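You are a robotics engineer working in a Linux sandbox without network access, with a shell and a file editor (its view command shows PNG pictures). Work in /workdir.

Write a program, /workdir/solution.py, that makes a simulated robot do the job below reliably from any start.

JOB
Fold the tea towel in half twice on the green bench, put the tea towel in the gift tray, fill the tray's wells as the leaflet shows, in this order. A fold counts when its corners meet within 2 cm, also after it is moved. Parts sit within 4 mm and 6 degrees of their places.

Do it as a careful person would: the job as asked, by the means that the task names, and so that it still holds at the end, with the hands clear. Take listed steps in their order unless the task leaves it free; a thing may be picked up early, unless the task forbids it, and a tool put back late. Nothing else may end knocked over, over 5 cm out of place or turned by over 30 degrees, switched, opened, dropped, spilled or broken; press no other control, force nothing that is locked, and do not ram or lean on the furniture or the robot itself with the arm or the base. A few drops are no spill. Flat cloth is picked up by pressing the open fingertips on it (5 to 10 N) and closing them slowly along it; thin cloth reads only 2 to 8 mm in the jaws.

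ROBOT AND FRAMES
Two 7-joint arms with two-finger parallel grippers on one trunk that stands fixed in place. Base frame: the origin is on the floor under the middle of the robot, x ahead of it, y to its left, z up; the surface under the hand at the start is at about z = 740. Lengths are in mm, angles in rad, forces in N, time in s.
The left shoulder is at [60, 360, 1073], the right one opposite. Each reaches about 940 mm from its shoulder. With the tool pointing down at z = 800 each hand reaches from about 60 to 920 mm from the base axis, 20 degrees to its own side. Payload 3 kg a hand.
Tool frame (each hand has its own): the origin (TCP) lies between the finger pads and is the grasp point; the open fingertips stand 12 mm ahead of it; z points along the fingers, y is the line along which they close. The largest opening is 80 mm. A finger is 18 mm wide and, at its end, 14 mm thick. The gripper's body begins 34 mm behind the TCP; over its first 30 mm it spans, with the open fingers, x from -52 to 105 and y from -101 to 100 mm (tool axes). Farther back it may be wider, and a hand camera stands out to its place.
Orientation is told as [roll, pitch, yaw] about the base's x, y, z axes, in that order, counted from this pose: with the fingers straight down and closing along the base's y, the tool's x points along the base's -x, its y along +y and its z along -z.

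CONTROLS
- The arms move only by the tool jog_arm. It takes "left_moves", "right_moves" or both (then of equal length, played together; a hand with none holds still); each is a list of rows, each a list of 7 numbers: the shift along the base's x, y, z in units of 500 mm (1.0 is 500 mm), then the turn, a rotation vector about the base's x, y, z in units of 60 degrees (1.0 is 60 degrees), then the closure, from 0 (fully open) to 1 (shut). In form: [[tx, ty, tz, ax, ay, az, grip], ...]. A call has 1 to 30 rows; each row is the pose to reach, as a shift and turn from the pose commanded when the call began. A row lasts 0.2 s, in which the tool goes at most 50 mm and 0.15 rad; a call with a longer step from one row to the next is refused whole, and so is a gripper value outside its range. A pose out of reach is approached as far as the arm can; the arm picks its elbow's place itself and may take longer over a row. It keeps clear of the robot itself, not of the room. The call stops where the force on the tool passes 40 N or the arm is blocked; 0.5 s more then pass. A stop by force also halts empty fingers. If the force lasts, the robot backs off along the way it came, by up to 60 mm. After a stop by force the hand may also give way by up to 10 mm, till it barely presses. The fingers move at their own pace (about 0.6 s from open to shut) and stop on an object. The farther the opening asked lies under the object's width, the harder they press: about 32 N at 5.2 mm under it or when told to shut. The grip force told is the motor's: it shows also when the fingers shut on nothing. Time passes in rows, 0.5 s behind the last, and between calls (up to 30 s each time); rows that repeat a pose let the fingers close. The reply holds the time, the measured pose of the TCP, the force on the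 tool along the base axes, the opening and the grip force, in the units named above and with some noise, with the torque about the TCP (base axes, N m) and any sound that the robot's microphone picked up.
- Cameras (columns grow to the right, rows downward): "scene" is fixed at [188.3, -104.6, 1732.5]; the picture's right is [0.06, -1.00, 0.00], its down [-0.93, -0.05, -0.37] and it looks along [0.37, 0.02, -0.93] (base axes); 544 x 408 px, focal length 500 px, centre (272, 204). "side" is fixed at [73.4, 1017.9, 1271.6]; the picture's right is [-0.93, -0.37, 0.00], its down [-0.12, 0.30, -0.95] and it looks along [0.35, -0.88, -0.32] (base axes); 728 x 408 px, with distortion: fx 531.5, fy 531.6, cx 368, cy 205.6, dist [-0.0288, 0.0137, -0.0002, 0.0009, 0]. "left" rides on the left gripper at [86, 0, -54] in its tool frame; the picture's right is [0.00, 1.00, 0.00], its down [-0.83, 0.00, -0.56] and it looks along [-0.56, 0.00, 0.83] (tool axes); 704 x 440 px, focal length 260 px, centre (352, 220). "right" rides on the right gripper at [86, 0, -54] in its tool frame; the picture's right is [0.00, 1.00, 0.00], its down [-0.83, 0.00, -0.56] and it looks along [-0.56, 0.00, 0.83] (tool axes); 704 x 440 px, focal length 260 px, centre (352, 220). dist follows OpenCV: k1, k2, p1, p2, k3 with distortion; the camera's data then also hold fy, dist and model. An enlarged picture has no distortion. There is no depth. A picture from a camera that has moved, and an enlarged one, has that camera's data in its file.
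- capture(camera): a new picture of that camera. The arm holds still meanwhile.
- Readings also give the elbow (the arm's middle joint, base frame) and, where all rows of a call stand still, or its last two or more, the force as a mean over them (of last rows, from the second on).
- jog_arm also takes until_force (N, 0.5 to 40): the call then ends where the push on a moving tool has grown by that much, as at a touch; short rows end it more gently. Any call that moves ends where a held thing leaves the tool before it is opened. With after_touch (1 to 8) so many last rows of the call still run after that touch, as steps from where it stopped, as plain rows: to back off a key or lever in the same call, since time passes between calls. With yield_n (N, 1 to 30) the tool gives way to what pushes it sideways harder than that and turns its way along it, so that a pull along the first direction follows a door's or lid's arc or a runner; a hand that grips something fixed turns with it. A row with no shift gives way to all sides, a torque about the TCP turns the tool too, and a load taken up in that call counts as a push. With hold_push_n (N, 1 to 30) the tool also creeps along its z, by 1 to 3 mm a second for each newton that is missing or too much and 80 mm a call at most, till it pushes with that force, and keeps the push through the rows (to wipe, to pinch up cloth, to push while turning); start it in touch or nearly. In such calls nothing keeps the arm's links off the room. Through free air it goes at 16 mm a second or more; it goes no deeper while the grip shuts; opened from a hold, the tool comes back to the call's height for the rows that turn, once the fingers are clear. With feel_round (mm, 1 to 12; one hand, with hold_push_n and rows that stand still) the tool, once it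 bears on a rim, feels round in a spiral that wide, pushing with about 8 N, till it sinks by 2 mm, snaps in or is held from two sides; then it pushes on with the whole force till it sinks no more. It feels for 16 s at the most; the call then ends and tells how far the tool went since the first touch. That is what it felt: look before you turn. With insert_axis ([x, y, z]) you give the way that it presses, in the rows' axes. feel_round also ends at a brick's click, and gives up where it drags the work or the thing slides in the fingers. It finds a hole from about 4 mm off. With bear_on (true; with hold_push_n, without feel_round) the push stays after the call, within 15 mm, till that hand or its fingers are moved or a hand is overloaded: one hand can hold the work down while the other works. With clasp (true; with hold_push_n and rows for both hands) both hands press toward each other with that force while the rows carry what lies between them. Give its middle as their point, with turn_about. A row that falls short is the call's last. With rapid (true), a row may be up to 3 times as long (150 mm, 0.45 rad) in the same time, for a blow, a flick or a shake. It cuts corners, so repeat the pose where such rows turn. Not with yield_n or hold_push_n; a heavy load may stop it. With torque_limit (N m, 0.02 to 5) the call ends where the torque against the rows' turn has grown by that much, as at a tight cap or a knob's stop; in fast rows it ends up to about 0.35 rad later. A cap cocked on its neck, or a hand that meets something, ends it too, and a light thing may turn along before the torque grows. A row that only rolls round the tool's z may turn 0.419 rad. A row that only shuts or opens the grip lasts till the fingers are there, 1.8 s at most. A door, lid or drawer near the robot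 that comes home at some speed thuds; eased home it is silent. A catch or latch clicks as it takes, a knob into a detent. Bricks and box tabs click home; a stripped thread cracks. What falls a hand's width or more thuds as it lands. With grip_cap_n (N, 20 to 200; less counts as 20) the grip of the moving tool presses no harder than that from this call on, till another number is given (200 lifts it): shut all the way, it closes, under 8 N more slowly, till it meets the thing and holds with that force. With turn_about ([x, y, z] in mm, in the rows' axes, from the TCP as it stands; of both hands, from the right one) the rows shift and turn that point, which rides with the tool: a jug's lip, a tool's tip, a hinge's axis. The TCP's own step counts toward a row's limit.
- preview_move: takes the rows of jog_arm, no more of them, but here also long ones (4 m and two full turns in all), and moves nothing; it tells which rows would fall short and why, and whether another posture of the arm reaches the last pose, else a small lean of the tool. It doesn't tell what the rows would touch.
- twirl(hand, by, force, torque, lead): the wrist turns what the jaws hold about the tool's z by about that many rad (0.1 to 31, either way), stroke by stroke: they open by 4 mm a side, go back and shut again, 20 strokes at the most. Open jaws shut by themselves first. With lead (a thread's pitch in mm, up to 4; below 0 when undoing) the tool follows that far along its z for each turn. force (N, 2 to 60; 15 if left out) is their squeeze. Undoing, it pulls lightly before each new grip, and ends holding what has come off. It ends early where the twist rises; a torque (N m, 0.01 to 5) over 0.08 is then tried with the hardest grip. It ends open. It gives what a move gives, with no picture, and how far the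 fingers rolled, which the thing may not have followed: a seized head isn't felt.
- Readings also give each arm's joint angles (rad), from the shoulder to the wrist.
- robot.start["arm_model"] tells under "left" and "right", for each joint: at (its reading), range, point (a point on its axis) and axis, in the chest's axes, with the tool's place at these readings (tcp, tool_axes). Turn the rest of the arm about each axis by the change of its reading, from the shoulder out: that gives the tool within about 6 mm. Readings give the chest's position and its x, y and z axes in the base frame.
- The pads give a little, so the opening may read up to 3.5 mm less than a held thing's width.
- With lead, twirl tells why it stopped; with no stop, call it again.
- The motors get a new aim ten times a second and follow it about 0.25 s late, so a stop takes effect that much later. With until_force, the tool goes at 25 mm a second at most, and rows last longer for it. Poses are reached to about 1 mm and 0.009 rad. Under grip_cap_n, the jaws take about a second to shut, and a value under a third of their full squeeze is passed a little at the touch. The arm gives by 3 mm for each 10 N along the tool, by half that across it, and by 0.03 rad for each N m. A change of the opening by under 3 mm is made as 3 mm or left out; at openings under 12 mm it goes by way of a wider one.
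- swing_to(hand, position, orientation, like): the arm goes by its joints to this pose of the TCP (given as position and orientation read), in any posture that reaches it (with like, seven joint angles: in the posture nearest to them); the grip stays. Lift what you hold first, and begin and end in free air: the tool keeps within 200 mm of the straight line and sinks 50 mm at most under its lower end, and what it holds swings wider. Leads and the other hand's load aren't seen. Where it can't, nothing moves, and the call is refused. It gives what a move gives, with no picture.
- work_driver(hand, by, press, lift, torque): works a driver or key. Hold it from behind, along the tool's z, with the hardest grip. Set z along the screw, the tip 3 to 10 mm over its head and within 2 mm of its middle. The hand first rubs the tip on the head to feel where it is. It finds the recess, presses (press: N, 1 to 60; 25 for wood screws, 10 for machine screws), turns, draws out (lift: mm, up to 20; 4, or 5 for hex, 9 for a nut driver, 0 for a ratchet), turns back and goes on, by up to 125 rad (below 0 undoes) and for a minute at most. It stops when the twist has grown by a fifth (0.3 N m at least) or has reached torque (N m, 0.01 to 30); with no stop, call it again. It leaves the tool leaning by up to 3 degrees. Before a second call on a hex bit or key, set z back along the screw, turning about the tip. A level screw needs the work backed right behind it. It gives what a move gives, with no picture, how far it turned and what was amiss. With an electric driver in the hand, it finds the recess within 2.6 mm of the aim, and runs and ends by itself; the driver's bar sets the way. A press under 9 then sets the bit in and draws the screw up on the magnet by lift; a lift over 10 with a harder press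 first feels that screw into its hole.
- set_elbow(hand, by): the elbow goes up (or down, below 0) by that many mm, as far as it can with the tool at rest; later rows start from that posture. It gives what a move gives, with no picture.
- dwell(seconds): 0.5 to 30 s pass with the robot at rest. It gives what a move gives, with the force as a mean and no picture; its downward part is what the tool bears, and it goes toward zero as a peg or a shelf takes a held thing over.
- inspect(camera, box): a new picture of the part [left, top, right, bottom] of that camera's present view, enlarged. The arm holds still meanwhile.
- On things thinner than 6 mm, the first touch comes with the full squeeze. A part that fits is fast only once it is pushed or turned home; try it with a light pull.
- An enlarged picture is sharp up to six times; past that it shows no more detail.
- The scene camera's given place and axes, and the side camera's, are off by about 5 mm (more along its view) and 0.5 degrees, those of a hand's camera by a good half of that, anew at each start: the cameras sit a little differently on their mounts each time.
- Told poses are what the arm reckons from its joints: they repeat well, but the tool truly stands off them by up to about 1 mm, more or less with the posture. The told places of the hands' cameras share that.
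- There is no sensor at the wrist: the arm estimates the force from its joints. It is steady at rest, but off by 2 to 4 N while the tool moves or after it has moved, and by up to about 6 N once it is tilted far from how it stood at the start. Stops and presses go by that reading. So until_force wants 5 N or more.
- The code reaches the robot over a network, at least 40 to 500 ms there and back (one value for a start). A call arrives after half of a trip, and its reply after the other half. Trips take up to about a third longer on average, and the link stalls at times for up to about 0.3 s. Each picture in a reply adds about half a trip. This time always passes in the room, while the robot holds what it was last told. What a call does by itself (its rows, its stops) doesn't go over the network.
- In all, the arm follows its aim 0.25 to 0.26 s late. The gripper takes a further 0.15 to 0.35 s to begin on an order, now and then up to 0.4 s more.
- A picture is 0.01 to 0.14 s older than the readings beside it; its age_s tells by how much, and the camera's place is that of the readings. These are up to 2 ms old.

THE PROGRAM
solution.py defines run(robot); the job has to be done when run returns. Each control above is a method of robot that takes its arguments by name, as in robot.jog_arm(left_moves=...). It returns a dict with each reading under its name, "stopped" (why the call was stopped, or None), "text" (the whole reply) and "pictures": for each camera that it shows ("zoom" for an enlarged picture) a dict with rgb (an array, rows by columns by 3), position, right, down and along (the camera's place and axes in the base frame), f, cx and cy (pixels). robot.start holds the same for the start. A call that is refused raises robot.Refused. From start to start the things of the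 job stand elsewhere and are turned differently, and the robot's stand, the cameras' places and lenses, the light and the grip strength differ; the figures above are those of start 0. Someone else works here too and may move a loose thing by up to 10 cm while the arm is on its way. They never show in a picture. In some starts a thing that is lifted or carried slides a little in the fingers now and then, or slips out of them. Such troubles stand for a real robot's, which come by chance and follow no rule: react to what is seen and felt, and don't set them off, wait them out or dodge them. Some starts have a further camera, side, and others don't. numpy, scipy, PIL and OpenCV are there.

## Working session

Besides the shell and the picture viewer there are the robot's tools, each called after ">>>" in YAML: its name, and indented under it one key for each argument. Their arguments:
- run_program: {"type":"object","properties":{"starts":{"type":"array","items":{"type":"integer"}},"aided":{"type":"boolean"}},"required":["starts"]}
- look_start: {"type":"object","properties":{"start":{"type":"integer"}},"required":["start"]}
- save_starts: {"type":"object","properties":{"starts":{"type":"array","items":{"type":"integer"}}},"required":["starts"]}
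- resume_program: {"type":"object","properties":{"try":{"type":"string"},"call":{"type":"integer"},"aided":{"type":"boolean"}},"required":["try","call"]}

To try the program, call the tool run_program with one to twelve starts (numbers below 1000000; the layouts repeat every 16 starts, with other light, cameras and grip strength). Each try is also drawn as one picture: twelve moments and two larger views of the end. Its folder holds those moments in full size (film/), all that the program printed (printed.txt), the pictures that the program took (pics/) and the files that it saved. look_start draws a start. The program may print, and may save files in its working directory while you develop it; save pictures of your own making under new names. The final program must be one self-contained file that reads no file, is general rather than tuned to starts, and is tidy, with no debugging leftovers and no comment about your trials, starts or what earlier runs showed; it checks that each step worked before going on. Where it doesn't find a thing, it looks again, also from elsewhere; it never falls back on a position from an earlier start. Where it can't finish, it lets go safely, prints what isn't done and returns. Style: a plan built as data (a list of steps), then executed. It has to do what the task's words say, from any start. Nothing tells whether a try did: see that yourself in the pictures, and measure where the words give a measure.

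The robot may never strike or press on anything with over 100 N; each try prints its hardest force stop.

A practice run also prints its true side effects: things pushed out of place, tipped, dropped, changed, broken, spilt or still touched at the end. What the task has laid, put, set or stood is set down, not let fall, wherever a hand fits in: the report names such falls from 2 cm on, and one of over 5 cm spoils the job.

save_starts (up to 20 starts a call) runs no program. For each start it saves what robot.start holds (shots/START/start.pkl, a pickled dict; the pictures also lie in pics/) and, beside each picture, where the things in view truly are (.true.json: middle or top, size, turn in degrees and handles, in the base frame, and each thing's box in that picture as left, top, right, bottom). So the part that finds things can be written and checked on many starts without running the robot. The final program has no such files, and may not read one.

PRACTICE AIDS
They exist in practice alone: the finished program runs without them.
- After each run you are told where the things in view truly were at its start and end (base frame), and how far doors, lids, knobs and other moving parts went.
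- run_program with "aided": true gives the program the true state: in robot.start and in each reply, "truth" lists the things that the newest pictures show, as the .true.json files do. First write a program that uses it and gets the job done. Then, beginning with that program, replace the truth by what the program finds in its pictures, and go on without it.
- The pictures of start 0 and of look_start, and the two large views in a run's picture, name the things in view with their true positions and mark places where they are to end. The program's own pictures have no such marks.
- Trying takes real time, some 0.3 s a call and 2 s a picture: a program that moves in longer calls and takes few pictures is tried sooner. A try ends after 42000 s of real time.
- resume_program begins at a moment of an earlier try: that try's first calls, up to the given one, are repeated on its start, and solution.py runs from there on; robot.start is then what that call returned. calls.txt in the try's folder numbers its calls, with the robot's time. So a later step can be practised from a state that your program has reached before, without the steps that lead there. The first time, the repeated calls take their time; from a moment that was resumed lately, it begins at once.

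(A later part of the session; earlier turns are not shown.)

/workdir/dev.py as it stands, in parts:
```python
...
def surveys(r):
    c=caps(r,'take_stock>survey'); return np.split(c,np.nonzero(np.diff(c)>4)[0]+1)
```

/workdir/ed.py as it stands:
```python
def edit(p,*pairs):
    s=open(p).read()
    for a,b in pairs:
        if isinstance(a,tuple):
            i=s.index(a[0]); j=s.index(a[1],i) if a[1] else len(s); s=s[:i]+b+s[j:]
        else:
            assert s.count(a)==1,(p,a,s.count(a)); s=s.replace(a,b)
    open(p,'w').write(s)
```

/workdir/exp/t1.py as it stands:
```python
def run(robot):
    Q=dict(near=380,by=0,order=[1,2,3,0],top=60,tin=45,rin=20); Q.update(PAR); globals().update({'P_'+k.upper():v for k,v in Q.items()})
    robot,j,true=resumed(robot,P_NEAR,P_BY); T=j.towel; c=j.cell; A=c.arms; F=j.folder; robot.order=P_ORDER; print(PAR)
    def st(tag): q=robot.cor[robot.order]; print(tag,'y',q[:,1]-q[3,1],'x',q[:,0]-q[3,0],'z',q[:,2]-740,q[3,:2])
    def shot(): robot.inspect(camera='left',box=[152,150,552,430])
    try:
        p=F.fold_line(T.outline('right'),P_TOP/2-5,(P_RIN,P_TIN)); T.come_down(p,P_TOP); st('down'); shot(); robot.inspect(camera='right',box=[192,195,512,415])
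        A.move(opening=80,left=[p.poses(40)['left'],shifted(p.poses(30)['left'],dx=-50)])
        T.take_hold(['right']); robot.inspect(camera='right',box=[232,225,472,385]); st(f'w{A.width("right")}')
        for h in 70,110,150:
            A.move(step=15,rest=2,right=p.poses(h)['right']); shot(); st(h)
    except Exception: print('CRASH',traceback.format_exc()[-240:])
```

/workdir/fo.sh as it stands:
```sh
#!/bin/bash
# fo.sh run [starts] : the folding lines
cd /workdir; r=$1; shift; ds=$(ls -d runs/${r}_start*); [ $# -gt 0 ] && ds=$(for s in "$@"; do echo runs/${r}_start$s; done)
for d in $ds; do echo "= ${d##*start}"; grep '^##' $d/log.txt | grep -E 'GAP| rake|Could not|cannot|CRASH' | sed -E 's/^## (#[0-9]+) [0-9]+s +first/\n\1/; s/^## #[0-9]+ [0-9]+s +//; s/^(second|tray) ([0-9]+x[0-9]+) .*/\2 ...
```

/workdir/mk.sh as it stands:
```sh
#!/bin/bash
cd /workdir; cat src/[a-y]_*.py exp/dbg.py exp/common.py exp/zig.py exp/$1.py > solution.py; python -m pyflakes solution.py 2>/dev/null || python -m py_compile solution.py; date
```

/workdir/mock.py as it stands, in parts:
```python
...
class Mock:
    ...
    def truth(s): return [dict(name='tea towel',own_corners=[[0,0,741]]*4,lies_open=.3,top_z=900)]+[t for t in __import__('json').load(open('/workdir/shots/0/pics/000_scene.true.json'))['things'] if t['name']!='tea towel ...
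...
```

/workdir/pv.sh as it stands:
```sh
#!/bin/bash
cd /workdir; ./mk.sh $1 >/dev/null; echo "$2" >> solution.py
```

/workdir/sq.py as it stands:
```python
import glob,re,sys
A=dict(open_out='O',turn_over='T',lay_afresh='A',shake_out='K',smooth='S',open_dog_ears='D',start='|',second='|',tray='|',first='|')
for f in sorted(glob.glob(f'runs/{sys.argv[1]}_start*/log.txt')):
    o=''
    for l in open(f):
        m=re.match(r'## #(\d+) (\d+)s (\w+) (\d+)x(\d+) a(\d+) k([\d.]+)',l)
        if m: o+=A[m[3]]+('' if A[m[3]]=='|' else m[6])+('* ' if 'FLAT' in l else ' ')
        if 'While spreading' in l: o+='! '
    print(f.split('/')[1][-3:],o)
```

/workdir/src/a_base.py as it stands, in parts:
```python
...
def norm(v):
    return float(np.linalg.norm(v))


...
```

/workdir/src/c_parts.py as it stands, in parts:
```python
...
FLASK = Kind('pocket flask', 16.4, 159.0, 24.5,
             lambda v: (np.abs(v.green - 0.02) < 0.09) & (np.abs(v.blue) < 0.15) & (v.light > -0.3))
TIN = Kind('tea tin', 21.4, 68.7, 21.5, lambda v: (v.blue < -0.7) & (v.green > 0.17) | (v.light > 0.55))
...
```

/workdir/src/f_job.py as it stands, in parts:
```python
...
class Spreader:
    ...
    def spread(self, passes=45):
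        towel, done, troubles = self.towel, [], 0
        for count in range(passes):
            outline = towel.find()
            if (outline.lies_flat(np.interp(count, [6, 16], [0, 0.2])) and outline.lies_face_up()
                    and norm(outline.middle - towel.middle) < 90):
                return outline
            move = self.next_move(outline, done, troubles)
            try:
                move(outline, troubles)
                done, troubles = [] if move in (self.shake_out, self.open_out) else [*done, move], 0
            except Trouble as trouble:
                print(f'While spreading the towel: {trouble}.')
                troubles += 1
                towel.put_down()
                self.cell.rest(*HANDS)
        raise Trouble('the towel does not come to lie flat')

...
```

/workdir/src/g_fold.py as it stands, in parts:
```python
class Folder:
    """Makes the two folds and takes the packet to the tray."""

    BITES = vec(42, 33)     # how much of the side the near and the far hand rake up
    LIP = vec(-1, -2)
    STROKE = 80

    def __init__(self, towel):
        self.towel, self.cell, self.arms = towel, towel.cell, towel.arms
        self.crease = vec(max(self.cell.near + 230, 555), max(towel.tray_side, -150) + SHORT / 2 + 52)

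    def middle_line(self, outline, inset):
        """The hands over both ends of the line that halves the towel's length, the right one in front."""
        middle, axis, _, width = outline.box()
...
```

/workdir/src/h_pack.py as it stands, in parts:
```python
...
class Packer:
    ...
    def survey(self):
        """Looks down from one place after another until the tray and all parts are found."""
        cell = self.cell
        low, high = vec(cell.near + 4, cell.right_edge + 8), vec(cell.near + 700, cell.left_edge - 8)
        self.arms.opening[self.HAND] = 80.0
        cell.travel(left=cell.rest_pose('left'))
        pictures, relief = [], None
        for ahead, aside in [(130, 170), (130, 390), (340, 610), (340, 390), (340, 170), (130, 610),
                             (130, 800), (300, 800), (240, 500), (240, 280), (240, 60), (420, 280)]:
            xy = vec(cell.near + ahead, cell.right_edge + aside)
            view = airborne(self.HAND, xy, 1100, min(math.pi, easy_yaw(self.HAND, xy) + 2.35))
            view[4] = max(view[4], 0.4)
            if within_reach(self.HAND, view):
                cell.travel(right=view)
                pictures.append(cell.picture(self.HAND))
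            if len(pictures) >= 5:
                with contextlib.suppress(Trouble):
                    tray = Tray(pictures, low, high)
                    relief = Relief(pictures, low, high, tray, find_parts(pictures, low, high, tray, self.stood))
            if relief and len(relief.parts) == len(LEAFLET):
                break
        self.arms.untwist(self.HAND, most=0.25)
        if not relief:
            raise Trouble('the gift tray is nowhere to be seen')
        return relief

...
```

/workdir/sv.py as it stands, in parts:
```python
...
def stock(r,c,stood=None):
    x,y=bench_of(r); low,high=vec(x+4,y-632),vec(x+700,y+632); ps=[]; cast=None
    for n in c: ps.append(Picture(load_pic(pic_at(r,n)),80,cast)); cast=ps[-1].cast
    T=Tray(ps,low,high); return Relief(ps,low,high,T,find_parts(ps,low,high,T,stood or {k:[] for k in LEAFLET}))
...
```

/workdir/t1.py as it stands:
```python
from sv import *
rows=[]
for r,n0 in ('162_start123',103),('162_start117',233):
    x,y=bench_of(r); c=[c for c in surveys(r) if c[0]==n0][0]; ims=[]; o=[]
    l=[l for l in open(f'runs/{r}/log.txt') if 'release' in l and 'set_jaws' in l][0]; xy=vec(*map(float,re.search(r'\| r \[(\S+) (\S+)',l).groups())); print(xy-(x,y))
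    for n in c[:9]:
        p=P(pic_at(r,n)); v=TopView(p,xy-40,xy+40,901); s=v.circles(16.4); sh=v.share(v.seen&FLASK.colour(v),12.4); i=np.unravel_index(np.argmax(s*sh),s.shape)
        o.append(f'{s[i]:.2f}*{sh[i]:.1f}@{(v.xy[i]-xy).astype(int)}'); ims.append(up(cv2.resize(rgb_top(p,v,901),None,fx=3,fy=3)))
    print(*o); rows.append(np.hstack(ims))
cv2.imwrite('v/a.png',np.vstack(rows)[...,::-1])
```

View /workdir/v/a.png

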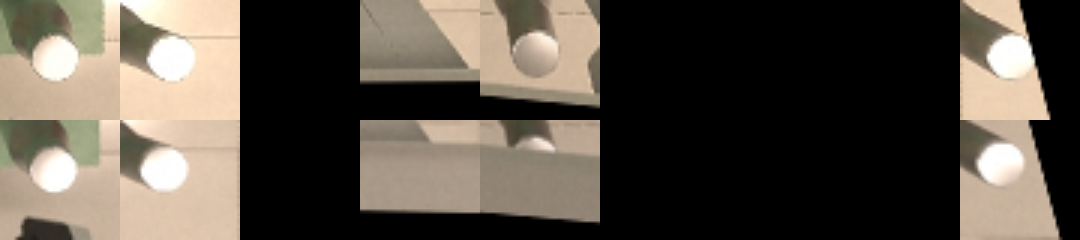

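```bash
cd /workdir; cat > e1.py <<'E'
from ed import edit
edit('src/c_parts.py',("(np.abs(v.blue) < 0.15) & (v.light > -0.3))","(np.abs(v.blue + 0.05) < 0.2) & (v.light > -0.3))"))
edit('src/h_pack.py',
('''(340, 170), (130, 610),
                             (130, 800), (300, 800), (240, 500), (240, 280), (240, 60), (420, 280)]:''',
'''(340, 170), (130, 610), (130, 70),
                             (30, 170), (130, 800), (300, 800), (240, 500), (240, 280), (240, 60), (420, 280)]:'''))
E
python e1.py; python t1.py; cat > t2.py <<'E'
from sv import *
import random
random.seed(1); rs=[d[5:] for d in sorted(glob.glob('runs/162_start*')+glob.glob('runs/159_start*')+glob.glob('runs/135_start*'))]; bad=0
for r in rs:
    s=int(r[9:]); R=stock(r,surveys(r)[0]); T=[t for t in truth(s%16) if t['name'].split()[-1] in('flask','tin','cup') or 'cup' in t['name']]
    e=[min(norm(p.xy-np.array(t.get('middle',t.get('top')))[:2]) for t in T if p.kind.name in t['name']) for p in R.parts]
    if len(e)<4 or max(e)>12: print(r,[p.kind.name for p in R.parts],np.round(e))
E
time python t2.py
```

```text
[  58. -560.]
0.58*0.4@[0 4] 0.21*0.9@[38 14] 0.00*0.0@[-40 -40] 0.06*0.7@[ 18 -32] 0.00*0.0@[-40 -40] 0.00*0.0@[-40 -40] 0.00*0.0@[-40 -40] 0.00*0.0@[-40 -40] 0.15*1.0@[-26  22]
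[  56. -559.]
0.67*0.5@[6 4] 0.19*1.0@[  4 -24] 0.00*0.0@[-40 -40] 0.11*1.0@[ 38 -30] 0.08*0.9@[38 34] 0.00*0.0@[-40 -40] 0.00*0.0@[-40 -40] 0.00*0.0@[-40 -40] 0.56*0.5@[ 8 10]Traceback (most recent call last):
  File "/workdir/t2.py", line 6, in <module>
    e=[min(norm(p.xy-np.array(t.get('middle',t.get('top')))[:2]) for t in T if p.kind.name in t['name']) for p in R.parts]
       ~~~^^^^^^^^^^^^^^^^^^^^^^^^^^^^^^^^^^^^^^^^^^^^^^^^^^^^^^^^^^^^^^^^^^^^^^^^^^^^^^^^^^^^^^^^^^^^^^
  File "/workdir/t2.py", line 6, in <genexpr>
    e=[min(norm(p.xy-np.array(t.get('middle',t.get('top')))[:2]) for t in T if p.kind.name in t['name']) for p in R.parts]
                     ~~~~~~~~~~~~~~~~~~~~~~~~~~~~~~~~~~~~~~^^^^
IndexError: too many indices for array: array is 0-dimensional, but 1 were indexed

real	0m2.270s
user	0m2.294s
sys	0m0.224s
```

```bash
cd /workdir; cat > e1.py <<'E'
from ed import edit
edit('src/c_parts.py',("(np.abs(v.blue + 0.05) < 0.2) & (v.light > -0.3))","(np.abs(v.blue) < 0.15) & (v.light > -0.3))"))
edit('src/h_pack.py',('''(130, 610), (130, 70),
                             (30, 170),''','''(130, 610), (30, 170),
                             (30, 70),'''))
E
python e1.py; python - <<'E'
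from dev import *
print([t for t in truth(0) if 'cup' in t['name']][0])
E
cat > t2.py <<'E'
from sv import *
rs=[d[5:] for d in sorted(glob.glob('runs/162_start*')+glob.glob('runs/159_start*')+glob.glob('runs/135_start*'))]; bad=0
for r in rs:
    s=int(r[9:]); R=stock(r,surveys(r)[0]); T=truth(s%16)
    pos=lambda t:np.array([v for v in t.values() if isinstance(v,list) and len(v)==3][0])[:2]
    e=[min(norm(p.xy-pos(t)) for t in T if p.kind.name.split()[1] in t['name'].split()) for p in R.parts]
    if len(e)<4 or max(e)>12: print(r,[p.kind.name for p in R.parts],np.round(e))
E
time python t2.py; ./mk.sh m1; python mock.py "[(510,330,300,430,0)]*3+[(510,330,324,455,0)]" | tail -3
```

```text
{'name': 'copper cup', 'centre': [760.0, -293.0, 770.0], 'size': [51.0, 51.0, 60.0], 'yaw': -135.0, 'tilt': 0, 'foot_top_z': [740.0, 800.0]}
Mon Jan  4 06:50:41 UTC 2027
mock ok 101.4
real	0m51.909s
user	0m52.712s
sys	0m1.292s
```

```bash
cd /workdir; sed -i 's/LIP = vec(-1, -2)/LIP = vec(-2, -2)/; s/STROKE = 80/STROKE = 70/' src/g_fold.py; ./pv.sh w1 "PAR=dict(cap=1450,again=800,vary=dict(BITES=[vec(39,32),vec(43,35)]))"; python -m pyflakes solution.py
```

```text
python3.13: No module named pyflakes
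```

>>> run_program:
  starts: [127,128,130,131,132,133,135,137,138,139,140,142]
  aided: true

```text
start 127: the program ran to its end; ended at 1363 s after 591 calls; force stops 0; side effects: none; picture: runs/163_start127/film.png
truly, at the start (base frame, mm): tea towel middle [606.0, 340.0, 758.0], its own corners [[534.0, 270.0, 741.0], [620.0, 225.0, 742.0], [624.0, 464.0, 741.0], [575.0, 510.0, 741.0]], 26% lying open; green bench top [695.0, 100.0, 740.0], turned 90.0 degrees; gift tray top [500.0, -143.0, 744.0], turned 90.0 degrees; copper cup middle [704.0, -73.0, 770.0], turned -81.0 degrees; copper cup middle [662.0, 34.0, 770.0], turned -51.0 degrees; tea tin middle [755.0, -294.0, 775.0], turned 1.0 degrees; pocket flask middle [725.0, -217.0, 820.0], turned -85.0 degrees; gift tray middle [500.0, -180.0, 757.0], turned -90.0 degrees
truly, at the end (base frame, mm): tea towel middle [493.0, -144.0, 749.0], its own corners [[388.0, -86.0, 751.0], [374.0, -88.0, 745.0], [368.0, -89.0, 747.0], [386.0, -70.0, 751.0]], 26% lying open; green bench top [695.0, 100.0, 740.0], turned 90.0 degrees; gift tray top [500.0, -143.0, 744.0], turned 90.0 degrees; copper cup middle [467.0, -282.0, 774.0], turned -77.0 degrees; copper cup middle [398.0, -282.0, 774.0], turned -53.0 degrees; tea tin middle [535.0, -282.0, 779.0], turned 6.0 degrees; pocket flask middle [603.0, -282.0, 824.0], turned -83.0 degrees; gift tray middle [500.0, -180.0, 757.0], turned -90.0 degrees

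start 128: the program ran to its end; ended at 1451 s after 584 calls; force stops 1, the hardest at 44 N; side effects: none; picture: runs/163_start128/film.png
truly, at the start (base frame, mm): tea towel middle [498.0, 166.0, 758.0], its own corners [[425.0, 120.0, 741.0], [477.0, 52.0, 741.0], [504.0, 241.0, 741.0], [437.0, 270.0, 742.0]], 26% lying open; green bench top [695.0, -50.0, 740.0], turned 90.0 degrees; gift tray top [500.0, -293.0, 744.0], turned 90.0 degrees; copper cup middle [760.0, -293.0, 770.0], turned -135.0 degrees; copper cup middle [707.0, -94.0, 770.0], turned 84.0 degrees; tea tin middle [729.0, -210.0, 775.0], turned -135.0 degrees; pocket flask middle [740.0, -417.0, 820.0], turned -178.0 degrees; gift tray middle [500.0, -330.0, 757.0], turned -90.0 degrees; gift leaflet middle [929.0, -148.0, 873.0], turned -89.0 degrees
truly, at the end (base frame, mm): tea towel middle [509.0, 285.0, 742.0], its own corners [[536.0, 513.0, 749.0], [377.0, 509.0, 749.0], [372.0, 58.0, 746.0], [536.0, 63.0, 752.0]], 75% lying open; green bench top [695.0, -50.0, 740.0], turned 90.0 degrees; gift tray top [500.0, -293.0, 744.0], turned 90.0 degrees; copper cup middle [760.0, -293.0, 770.0], turned -135.0 degrees; copper cup middle [602.0, -616.0, 770.0], turned 77.0 degrees; tea tin middle [508.0, -619.0, 775.0], turned -138.0 degrees; pocket flask middle [388.0, -618.0, 820.0], turned -177.0 degrees

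start 130: the program ran to its end; ended at 1616 s after 642 calls; force stops 0; side effects: none; picture: runs/163_start130/film.png
truly, at the start (base frame, mm): tea towel middle [666.0, 248.0, 759.0], its own corners [[600.0, 189.0, 741.0], [662.0, 140.0, 741.0], [646.0, 372.0, 741.0], [665.0, 402.0, 741.0]], 25% lying open; green bench top [795.0, 50.0, 740.0], turned 90.0 degrees; gift tray top [600.0, -193.0, 744.0], turned 90.0 degrees; copper cup middle [806.0, -86.0, 770.0], turned -12.0 degrees; copper cup middle [777.0, 85.0, 770.0], turned -46.0 degrees; tea tin middle [791.0, -182.0, 775.0], turned -96.0 degrees; pocket flask middle [907.0, -266.0, 820.0], turned -160.0 degrees; gift tray middle [600.0, -230.0, 757.0], turned -90.0 degrees
truly, at the end (base frame, mm): tea towel middle [657.0, 181.0, 743.0], its own corners [[807.0, 402.0, 742.0], [499.0, 397.0, 743.0], [531.0, -53.0, 742.0], [790.0, -34.0, 741.0]], 90% lying open; green bench top [795.0, 50.0, 740.0], turned 90.0 degrees; gift tray top [600.0, -193.0, 744.0], turned 90.0 degrees; copper cup middle [585.0, -508.0, 770.0], turned -12.0 degrees; copper cup middle [668.0, -515.0, 770.0], turned -46.0 degrees; tea tin middle [488.0, -515.0, 775.0], turned -96.0 degrees; pocket flask middle [438.0, -475.0, 764.0], turned -67.0 degrees

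start 131: the program ran to its end; ended at 1540 s after 629 calls; force stops 0; side effects: none; picture: runs/163_start131/film.png
truly, at the start (base frame, mm): tea towel middle [570.0, 185.0, 756.0], its own corners [[531.0, 103.0, 741.0], [623.0, 82.0, 741.0], [521.0, 299.0, 741.0], [490.0, 235.0, 743.0]], 27% lying open; green bench top [795.0, 0.0, 740.0], turned 90.0 degrees; gift tray top [600.0, -243.0, 744.0], turned 90.0 degrees; copper cup middle [926.0, -312.0, 770.0], turned -48.0 degrees; copper cup middle [694.0, -3.0, 770.0], turned 41.0 degrees; tea tin middle [827.0, -456.0, 775.0], turned 28.0 degrees; pocket flask middle [841.0, -196.0, 820.0], turned 140.0 degrees; gift tray middle [600.0, -280.0, 757.0], turned -90.0 degrees
truly, at the end (base frame, mm): tea towel middle [593.0, -253.0, 749.0], its own corners [[484.0, -201.0, 756.0], [475.0, -193.0, 745.0], [476.0, -194.0, 749.0], [487.0, -191.0, 763.0]], 25% lying open; green bench top [795.0, 0.0, 740.0], turned 90.0 degrees; gift tray top [600.0, -243.0, 744.0], turned 90.0 degrees; copper cup middle [567.0, -382.0, 774.0], turned -4.0 degrees; copper cup middle [499.0, -382.0, 774.0], turned 49.0 degrees; tea tin middle [636.0, -382.0, 779.0], turned 27.0 degrees; pocket flask middle [702.0, -382.0, 824.0], turned 138.0 degrees; gift tray middle [600.0, -280.0, 757.0], turned -90.0 degrees

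start 132: the program ran to its end; ended at 1504 s after 609 calls; force stops 0; side effects: none; picture: runs/163_start132/film.png
truly, at the start (base frame, mm): tea towel middle [423.0, 206.0, 757.0], its own corners [[384.0, 123.0, 741.0], [470.0, 92.0, 741.0], [375.0, 312.0, 741.0], [327.0, 231.0, 748.0]], 29% lying open; green bench top [595.0, 50.0, 740.0], turned 90.0 degrees; gift tray top [400.0, -193.0, 744.0], turned 90.0 degrees; copper cup middle [655.0, -164.0, 770.0], turned 138.0 degrees; copper cup middle [638.0, 12.0, 770.0], turned -98.0 degrees; tea tin middle [488.0, -7.0, 775.0], turned 15.0 degrees; pocket flask middle [666.0, -290.0, 820.0], turned -115.0 degrees; gift tray middle [400.0, -230.0, 757.0], turned -90.0 degrees
truly, at the end (base frame, mm): tea towel middle [455.0, 227.0, 744.0], its own corners [[341.0, 293.0, 744.0], [340.0, 288.0, 756.0], [342.0, 286.0, 755.0], [341.0, 291.0, 741.0]], 26% lying open; green bench top [595.0, 50.0, 740.0], turned 90.0 degrees; gift tray top [400.0, -193.0, 744.0], turned 90.0 degrees; copper cup middle [655.0, -164.0, 770.0], turned 138.0 degrees; copper cup middle [443.0, -518.0, 770.0], turned -97.0 degrees; tea tin middle [352.0, -520.0, 775.0], turned 15.0 degrees; pocket flask middle [666.0, -290.0, 820.0], turned -115.0 degrees

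start 133: the program ran to its end; ended at 1486 s after 532 calls; force stops 0; side effects: none; picture: runs/163_start133/film.png
truly, at the start (base frame, mm): tea towel middle [630.0, 260.0, 760.0], its own corners [[572.0, 206.0, 741.0], [625.0, 150.0, 745.0], [634.0, 376.0, 741.0], [561.0, 388.0, 741.0]], 26% lying open; green bench top [745.0, 0.0, 740.0], turned 90.0 degrees; gift tray top [550.0, -243.0, 744.0], turned 90.0 degrees; copper cup middle [668.0, 50.0, 770.0], turned -118.0 degrees; copper cup middle [748.0, -82.0, 770.0], turned 30.0 degrees; tea tin middle [806.0, 41.0, 775.0], turned -99.0 degrees; pocket flask middle [802.0, -287.0, 820.0], turned 8.0 degrees; gift tray middle [550.0, -280.0, 757.0], turned -90.0 degrees
truly, at the end (base frame, mm): tea towel middle [584.0, 261.0, 742.0], its own corners [[743.0, 492.0, 742.0], [418.0, 483.0, 741.0], [429.0, 30.0, 744.0], [735.0, 56.0, 741.0]], 100% lying open; green bench top [745.0, 0.0, 740.0], turned 90.0 degrees; gift tray top [550.0, -243.0, 744.0], turned 90.0 degrees; copper cup middle [741.0, -562.0, 770.0], turned -117.0 degrees; copper cup middle [561.0, -562.0, 770.0], turned 31.0 degrees; tea tin middle [655.0, -565.0, 775.0], turned -141.0 degrees; pocket flask middle [440.0, -562.0, 820.0], turned 9.0 degrees

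start 135: the program ran to its end; ended at 1836 s after 843 calls; force stops 3, the hardest at 53 N; side effects: none; picture: runs/163_start135/film.png
truly, at the start (base frame, mm): tea towel middle [551.0, 345.0, 758.0], its own corners [[474.0, 295.0, 741.0], [547.0, 245.0, 741.0], [571.0, 462.0, 741.0], [491.0, 441.0, 748.0]], 27% lying open; green bench top [645.0, 100.0, 740.0], turned 90.0 degrees; gift tray top [450.0, -143.0, 744.0], turned 90.0 degrees; copper cup middle [656.0, -19.0, 770.0], turned 32.0 degrees; copper cup middle [499.0, 68.0, 770.0], turned -149.0 degrees; tea tin middle [680.0, -127.0, 775.0], turned 78.0 degrees; pocket flask middle [647.0, -230.0, 820.0], turned -120.0 degrees; gift tray middle [450.0, -180.0, 757.0], turned -90.0 degrees
truly, at the end (base frame, mm): tea towel middle [445.0, -150.0, 749.0], its own corners [[330.0, -81.0, 751.0], [339.0, -80.0, 758.0], [336.0, -91.0, 755.0], [332.0, -84.0, 748.0]], 25% lying open; green bench top [645.0, 100.0, 740.0], turned 90.0 degrees; gift tray top [451.0, -141.0, 744.0], turned 90.0 degrees; copper cup middle [417.0, -280.0, 774.0], turned 29.0 degrees; copper cup middle [349.0, -280.0, 774.0], turned -149.0 degrees; tea tin middle [485.0, -280.0, 779.0], turned 79.0 degrees; pocket flask middle [553.0, -281.0, 824.0], turned -123.0 degrees; gift tray middle [451.0, -178.0, 757.0], turned -90.0 degrees

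start 137: the program ran to its end; ended at 1355 s after 583 calls; force stops 0; side effects: none; picture: runs/163_start137/film.png
truly, at the start (base frame, mm): tea towel middle [618.0, 42.0, 757.0], its own corners [[529.0, 1.0, 741.0], [578.0, -72.0, 741.0], [660.0, 151.0, 741.0], [642.0, 190.0, 741.0]], 26% lying open; green bench top [795.0, -100.0, 740.0], turned 90.0 degrees; gift tray top [600.0, -343.0, 744.0], turned 90.0 degrees; copper cup middle [803.0, -202.0, 770.0], turned -45.0 degrees; copper cup middle [733.0, -113.0, 770.0], turned -43.0 degrees; tea tin middle [883.0, -505.0, 775.0], turned 59.0 degrees; pocket flask middle [805.0, -439.0, 820.0], turned 115.0 degrees; gift tray middle [600.0, -380.0, 757.0], turned -90.0 degrees
truly, at the end (base frame, mm): tea towel middle [593.0, -353.0, 750.0], its own corners [[474.0, -295.0, 749.0], [484.0, -300.0, 766.0], [481.0, -306.0, 762.0], [473.0, -300.0, 745.0]], 25% lying open; green bench top [795.0, -100.0, 740.0], turned 90.0 degrees; gift tray top [600.0, -343.0, 744.0], turned 90.0 degrees; copper cup middle [499.0, -482.0, 774.0], turned -44.0 degrees; copper cup middle [567.0, -482.0, 774.0], turned -43.0 degrees; tea tin middle [635.0, -482.0, 779.0], turned 85.0 degrees; pocket flask middle [703.0, -482.0, 824.0], turned 116.0 degrees; gift tray middle [600.0, -380.0, 757.0], turned -90.0 degrees

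start 138: the program ran to its end; ended at 1468 s after 609 calls; force stops 5, the hardest at 63 N; side effects: none; picture: runs/163_start138/film.png
truly, at the start (base frame, mm): tea towel middle [442.0, 311.0, 760.0], its own corners [[369.0, 253.0, 741.0], [430.0, 189.0, 743.0], [471.0, 426.0, 741.0], [377.0, 399.0, 741.0]], 25% lying open; green bench top [645.0, 100.0, 740.0], turned 90.0 degrees; gift tray top [450.0, -143.0, 744.0], turned 90.0 degrees; copper cup middle [710.0, -24.0, 770.0], turned 68.0 degrees; copper cup middle [703.0, -132.0, 770.0], turned 119.0 degrees; tea tin middle [498.0, 55.0, 775.0], turned 158.0 degrees; pocket flask middle [541.0, 152.0, 820.0], turned -77.0 degrees; gift tray middle [450.0, -180.0, 757.0], turned -90.0 degrees; gift leaflet middle [871.0, 0.0, 873.0], turned -91.0 degrees; large mug box middle [940.0, -340.0, 840.0], turned -88.0 degrees
truly, at the end (base frame, mm): tea towel middle [487.0, 332.0, 741.0], its own corners [[325.0, 105.0, 742.0], [648.0, 106.0, 741.0], [652.0, 558.0, 742.0], [326.0, 559.0, 744.0]], 100% lying open; green bench top [645.0, 100.0, 740.0], turned 90.0 degrees; gift tray top [450.0, -143.0, 744.0], turned 90.0 degrees; copper cup middle [375.0, -471.0, 770.0], turned 68.0 degrees; copper cup middle [703.0, -132.0, 770.0], turned 119.0 degrees; tea tin middle [465.0, -471.0, 775.0], turned 151.0 degrees; pocket flask middle [554.0, -471.0, 820.0], turned -79.0 degrees

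start 139: the program ran to its end; ended at 1497 s after 571 calls; force stops 0; side effects: none; picture: runs/163_start139/film.png
truly, at the start (base frame, mm): tea towel middle [606.0, 225.0, 758.0], its own corners [[545.0, 158.0, 741.0], [632.0, 135.0, 741.0], [597.0, 332.0, 741.0], [502.0, 306.0, 742.0]], 28% lying open; green bench top [795.0, -50.0, 740.0], turned 90.0 degrees; gift tray top [600.0, -293.0, 744.0], turned 90.0 degrees; copper cup middle [757.0, -24.0, 770.0], turned 55.0 degrees; copper cup middle [896.0, -395.0, 770.0], turned 104.0 degrees; tea tin middle [797.0, -207.0, 775.0], turned 108.0 degrees; pocket flask middle [798.0, -325.0, 820.0], turned 95.0 degrees; gift tray middle [600.0, -330.0, 757.0], turned -90.0 degrees; gift leaflet middle [957.0, -23.0, 873.0], turned -89.0 degrees
truly, at the end (base frame, mm): tea towel middle [617.0, 196.0, 741.0], its own corners [[453.0, -31.0, 744.0], [781.0, -30.0, 742.0], [781.0, 425.0, 741.0], [457.0, 422.0, 742.0]], 98% lying open; green bench top [795.0, -50.0, 740.0], turned 90.0 degrees; gift tray top [600.0, -293.0, 744.0], turned 90.0 degrees; copper cup middle [634.0, -549.0, 770.0], turned 39.0 degrees; copper cup middle [485.0, -624.0, 770.0], turned 104.0 degrees; tea tin middle [694.0, -624.0, 775.0], turned 109.0 degrees; pocket flask middle [574.0, -624.0, 820.0], turned 94.0 degrees

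start 140: the program ran to its end; ended at 1460 s after 562 calls; force stops 0; side effects: none; picture: runs/163_start140/film.png
truly, at the start (base frame, mm): tea towel middle [414.0, 227.0, 755.0], its own corners [[376.0, 155.0, 741.0], [448.0, 114.0, 745.0], [373.0, 339.0, 741.0], [305.0, 349.0, 741.0]], 30% lying open; green bench top [645.0, 0.0, 740.0], turned 90.0 degrees; gift tray top [450.0, -243.0, 744.0], turned 90.0 degrees; copper cup middle [716.0, -53.0, 770.0], turned -96.0 degrees; copper cup middle [708.0, -138.0, 770.0], turned 49.0 degrees; tea tin middle [730.0, -265.0, 775.0], turned 8.0 degrees; pocket flask middle [619.0, -82.0, 820.0], turned 153.0 degrees; gift tray middle [450.0, -280.0, 757.0], turned -90.0 degrees; gift leaflet middle [900.0, -50.0, 873.0], turned -90.0 degrees
truly, at the end (base frame, mm): tea towel middle [462.0, 326.0, 742.0], its own corners [[326.0, 96.0, 741.0], [496.0, 103.0, 757.0], [492.0, 555.0, 742.0], [331.0, 549.0, 752.0]], 74% lying open; green bench top [645.0, 0.0, 740.0], turned 90.0 degrees; gift tray top [450.0, -243.0, 744.0], turned 90.0 degrees; copper cup middle [644.0, -563.0, 770.0], turned -95.0 degrees; copper cup middle [434.0, -564.0, 770.0], turned 31.0 degrees; tea tin middle [344.0, -563.0, 775.0], turned 10.0 degrees; pocket flask middle [524.0, -563.0, 820.0], turned 154.0 degrees

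start 142: the program ran to its end; ended at 1812 s after 759 calls; force stops 0; side effects: none; picture: runs/163_start142/film.png
truly, at the start (base frame, mm): tea towel middle [537.0, 359.0, 759.0], its own corners [[463.0, 284.0, 741.0], [571.0, 268.0, 741.0], [516.0, 459.0, 744.0], [419.0, 413.0, 741.0]], 31% lying open; green bench top [745.0, 100.0, 740.0], turned 90.0 degrees; gift tray top [550.0, -143.0, 744.0], turned 90.0 degrees; copper cup middle [614.0, 73.0, 770.0], turned -106.0 degrees; copper cup middle [794.0, 39.0, 770.0], turned -26.0 degrees; tea tin middle [756.0, -54.0, 775.0], turned 26.0 degrees; pocket flask middle [774.0, -317.0, 820.0], turned 109.0 degrees; gift tray middle [550.0, -180.0, 757.0], turned -90.0 degrees
truly, at the end (base frame, mm): tea towel middle [546.0, -159.0, 749.0], its own corners [[436.0, -88.0, 762.0], [435.0, -90.0, 745.0], [436.0, -87.0, 746.0], [438.0, -91.0, 748.0]], 25% lying open; green bench top [745.0, 100.0, 740.0], turned 90.0 degrees; gift tray top [550.0, -143.0, 744.0], turned 90.0 degrees; copper cup middle [449.0, -282.0, 774.0], turned -106.0 degrees; copper cup middle [517.0, -282.0, 774.0], turned -85.0 degrees; tea tin middle [585.0, -282.0, 779.0], turned 22.0 degrees; pocket flask middle [653.0, -282.0, 824.0], turned 108.0 degrees; gift tray middle [550.0, -180.0, 757.0], turned -90.0 degrees
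```

```bash
cd /workdir; ./fo.sh 163; python sq.py 163
```

```text
= 127
rake [43,35] 
#410 332x234 G2 4 [1,3,2] [0,1,2] rake [3.0,6.7] >laid y-4,4,-7 x-4,2,8 z1,2,17,22 G24 >fold y-3,11,1 x-4,2,6 z1,2,6,8 G16 242x170 >plough 6.7 3.7 y-3,12,-4 x-3,7,9 z2,3,7,11 G18 >tray y-1,18,2 x-6,12,14 z5,7,11,11 G26 248x174 
= 128
rake [43,35] 
#218 332x231 G4 9 [2,-3,1] [1,-2,9] rake [3.0,3.4] >laid y-4,7,-4 x-2,12,1 z1,6,17,8 G21 >fold y-3,20,6 x-2,6,2 z1,4,12,4 G26 242x178 ! the corners do not meet. rake [43,35] 
#416 333x232 G2 20 [4,12,15] [1,1,1] rake [3.0,8.4] >laid y1,0,-18 x2,8,16 z5,6,6,28 G33 >fold y1,1,-6 x1,6,12 z3,4,5,19 G21 238x174 ! the corners do not meet. 
= 130
rake [39,32] 
#481 333x235 G7 7 [-1,7,2] [1,3,6] rake [2.3,4.0] >laid y3,2,-15 x1,17,18 z1,5,13,29 G37 >fold y4,4,-3 x0,15,11 z1,5,12,15 G19 241x169 ! the corners do not meet. 
= 131
! the right hand stayed 277 mm short: out of reach. rake [43,35] 
#454 329x230 G5 9 [1,4,2] [1,-4,8] rake [3.1,4.2] >laid y-4,-14,-17 x1,8,8 z1,6,23,22 G28 >fold y-3,3,-6 x0,1,1 z1,6,17,14 G16 235x171 >plough 4.2 3.8 y-3,-3,-16 x1,4,2 z1,6,19,14 G21 >tray y-1,2,-8 x0,12,9 z5,9,23,16 G22 239x172 
= 132
rake [39,32] 
#198 332x233 G2 4 [0,-1,2] [1,-4,1] rake [2.6,2.9] >laid y-5,-23,-200 x1,8,125 z4,6,16,14 G5 >fold y-3,-26,-204 x-1,6,116 z4,5,10,14 G3 240x207 !size rake [43,35] 
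#585 334x231 G4 4 [2,3,2] [0,3,2] rake [3.5,4.5] >laid y3,-13,-13 x0,1,3 z2,5,20,21 G23 >fold y2,-3,-5 x0,-1,1 z1,4,16,15 G15 237x175 ! the corners do not meet. 
= 133
rake [43,35] 
#207 329x230 G5 7 [0,2,7] [0,-2,5] rake [3.0,11.8] >laid y-2,3,-168 x0,-2,103 z2,4,8,12 G3 >fold y-2,5,24 x0,-3,21 z1,3,5,10 G34 236x171 >plough 4.2 6.8 y-2,3,-10 x-1,2,10 z2,3,6,12 G17 >tray y3,7,-3 x0,4,13 z6,7,11,14 G16 234x167 ! again. 
= 135
rake [43,35] 
#238 331x232 G2 8 [0,1,2] [3,-1,7] rake [3.0,5.3] >laid y-2,-14,-15 x0,1,4 z1,6,24,20 G27 >fold y-2,3,-5 x1,8,5 z1,4,16,12 G17 240x173 >plough 7.4 4.3 y-2,1,-11 x1,8,-1 z1,4,16,11 G17 >tray y2,0,-8 x2,8,2 z5,8,22,14 G19 235x175 ! again. rake [43,35] 
#540 334x233 G3 4 [-2,2,2] [0,2,3] rake [3.2,8.3] >laid y2,-6,-12 x0,4,8 z5,7,21,22 G22 >fold y2,3,-3 x-1,1,3 z5,7,13,14 G10 236x174 >plough 7.4 3.4 y2,2,-6 x-1,3,4 z5,7,14,13 G11 >tray y3,4,-7 x-2,6,4 z8,11,18,15 G12 236x173 ! the copper cup does not go into its well. ! the copper cup does not go into its well. ! the copper cup does not go into its well. 
= 137
rake [43,35] 
#403 332x231 G6 8 [1,7,3] [2,2,5] rake [2.9,3.1] >laid y1,-19,-21 x2,10,9 z1,6,25,24 G32 >fold y3,-4,-11 x1,7,6 z1,5,21,17 G22 235x173 >plough 4.3 11.9 y3,-4,-15 x1,8,4 z1,6,21,14 G22 >tray y5,0,-6 x1,11,8 z5,9,26,22 G24 240x172 
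= 138
rake [43,35] 
#256 332x234 G3 4 [0,3,2] [1,2,2] rake [3.8,4.9] >laid y1,-1,-12 x2,6,11 z1,2,11,23 G27 >fold y2,1,0 x1,2,12 z1,2,4,12 G16 235x171 >plough 4.7 6.1 y2,1,-10 x1,6,10 z1,2,4,11 G17 >tray y0,5,-3 x0,10,11 z5,7,10,15 G15 233x169 ! again. 
= 139
rake [43,35] 
#233 332x232 G3 6 [0,3,1] [0,0,6] rake [3.0,5.1] >laid y0,-5,-20 x0,4,4 z1,6,11,22 G29 >fold y-1,-3,-11 x-1,-2,0 z1,6,6,12 G16 234x172 >plough 7.1 3.5 y0,0,-16 x0,0,-2 z1,5,7,9 G18 >tray y0,2,-8 x-2,1,-1 z5,10,11,10 G10 242x168 ! again. rake [39,32] 
#437 332x232 G3 9 [1,5,7] [1,3,1] rake [2.3,11.5] >laid y3,0,-210 x2,10,107 z1,4,8,4 G5 >fold y3,2,-204 x2,7,114 z1,2,5,3 G4 233x214 !size 
= 140
rake [39,32] 
#236 330x231 G2 4 [-1,1,1] [0,3,2] rake [3.4,4.4] >laid y2,3,1 x-1,-4,-1 z2,4,19,19 G18 >fold y2,8,6 x-1,-7,-4 z1,3,12,12 G15 243x171 >plough 7.5 7.0 y2,2,-3 x-1,-7,-6 z1,3,13,11 G14 ! the left hand stayed 991 mm short: None. 
= 142
rake [43,35] 
#275 336x234 G8 14 [-4,13,1] [2,7,3] rake [5.0,1.9] rake [7.0,2.9] >laid y6,4,-19 x2,2,11 z3,5,7,19 G30 >fold y7,6,-9 x-1,-1,14 z3,6,8,8 G22 236x170 ! the corners do not meet. rake [43,35] 
#461 330x232 G3 4 [0,2,2] [0,1,4] rake [3.6,3.8] >laid y-1,-6,-14 x-2,4,9 z1,5,23,16 G23 >fold y-1,1,-10 x-2,3,8 z1,5,18,13 G18 233x177 ! the corners do not meet. rake [43,35] 
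#579 332x232 G4 8 [3,6,4] [2,3,1] rake [2.9,4.3] >laid y3,-2,-16 x2,7,5 z4,5,9,26 G28 >fold y3,3,2 x1,2,3 z1,2,4,15 G14 240x170 >plough 7.9 6.0 y2,1,-3 x2,3,2 z1,2,4,14 G13 >tray y2,-2,1 x1,3,1 z5,6,8,22 G17 235x167 
127 | ! O29 ! O29 O37 O81 A102 S102 T78 A105* T79 A105* 
128 | O95 A104* | K23 O77 A102 S102 T77 D77 A105 | K25 ! O30 O89 A104 S104 T78 
130 | O90 A91 O97 A104* | K25 K16 K17 O95 
131 | O54 O89 A103 S103 T77 A104* T78 A104* 
132 | O94 A104* | O53 O25 ! O31 ! O20 O94 A104* | 
133 | O93 A103* | K20 O34 K24 K26 O82 A102 S102 T76 D76 A103 T78 A103 
135 | O95 A104* | K20 K16 K19 O92 A104 S105 T78 A105 T78 A105* 
137 | O52 O83 A93 O92 A104* 
138 | O92 A103* | K28 K30 O53 O95 A103 S103 T78 A104* T78 A104 
139 | O79 A103* | K30 O89 A103* | K26 O89 A103* T78 A104* 
140 | O87 A104* | K26 O90 A94 S95 T70 O85 A103 T78 
142 | O85 A103* | K28 O86 A103* T78 A104* | K27 O87 A102* 
```

```bash
cd /workdir; for s in 130 131 127 137; do echo = $s; grep '^##' runs/163_start$s/log.txt | grep -E 'lower|survey|Could|done|While' | cut -c4-110 | sed 's/Could not [^:]*:/!/; s/While spreading the towel/W/; s/pocket //; s/copper //; s/tea //' | tr '\n' ';'; echo; done; python - <<'E'
import re
for s,pat in ((140,'991 mm'),(131,'277 mm')):
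    for l in open(f'/workdir/runs/163_start{s}/log.txt'):
        if pat in l: print(l[:100])
E
```

```text
= 130
#45 82s  lower flask 7.1 up7;#76 158s survey only ['tin', 'cup', 'copper cup'];#84 179s  lower tin -0.3 up7;#115 258s survey only ['tin', 'cup', 'copper cup'];#124 279s  lower cup 5.8 up7;#153 350s survey only ['tin', 'cup', 'copper cup'];#162 377s  lower cup -0.2 up7;#192 451s survey only ['tin', 'cup', 'copper cup'];#500 1244s ! the corners do not meet.;
= 131
#44 92s  lower tin 0.3 up7;#64 134s ! the right hand stayed 277 mm short: out of r;#67 146s  lower cup -0.6 up7;#96 211s  lower cup 0.7 up7;#118 260s  lower flask -0.1 up7;#140 308s  lower cup -0.3 up7;#535 1342s  lower flask -2.4 up48;#560 1395s  lower tin -0.2 up48;#586 1448s  lower cup -0.9 up48;#611 1503s  lower cup 0.5 up48;#629 1540s The job is done.;
= 127
#46 88s  lower tin -0.5 up7;#69 133s  lower flask -0.5 up7;#91 175s  lower cup -1.0 up7;#114 220s  lower cup -0.7 up7;#134 261s W: no corner of the towel is where it should lie.;#141 280s W: no corner of the towel is where it should lie.;#496 1176s  lower flask 0.2 up48;#521 1224s  lower tin 0.2 up48;#547 1277s  lower cup -0.7 up48;#573 1329s  lower cup -0.4 up48;#591 1363s The job is done.;
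= 137
#45 89s  lower flask -0.4 up7;#67 130s  lower tin -0.1 up7;#89 177s  lower cup 0.6 up7;#113 227s  lower cup -0.2 up7;#487 1168s  lower flask -0.3 up48;#513 1218s  lower tin 0.6 up48;#538 1266s  lower cup -0.4 up48;#564 1318s  lower cup 4.4 up48;#583 1355s The job is done.;
## #286 696s Could not put the towel in the tray: the left hand stayed 991 mm short: None.

## #64 134s Could not stand the parts clear of the folding place: the right hand stayed 277 mm short
```

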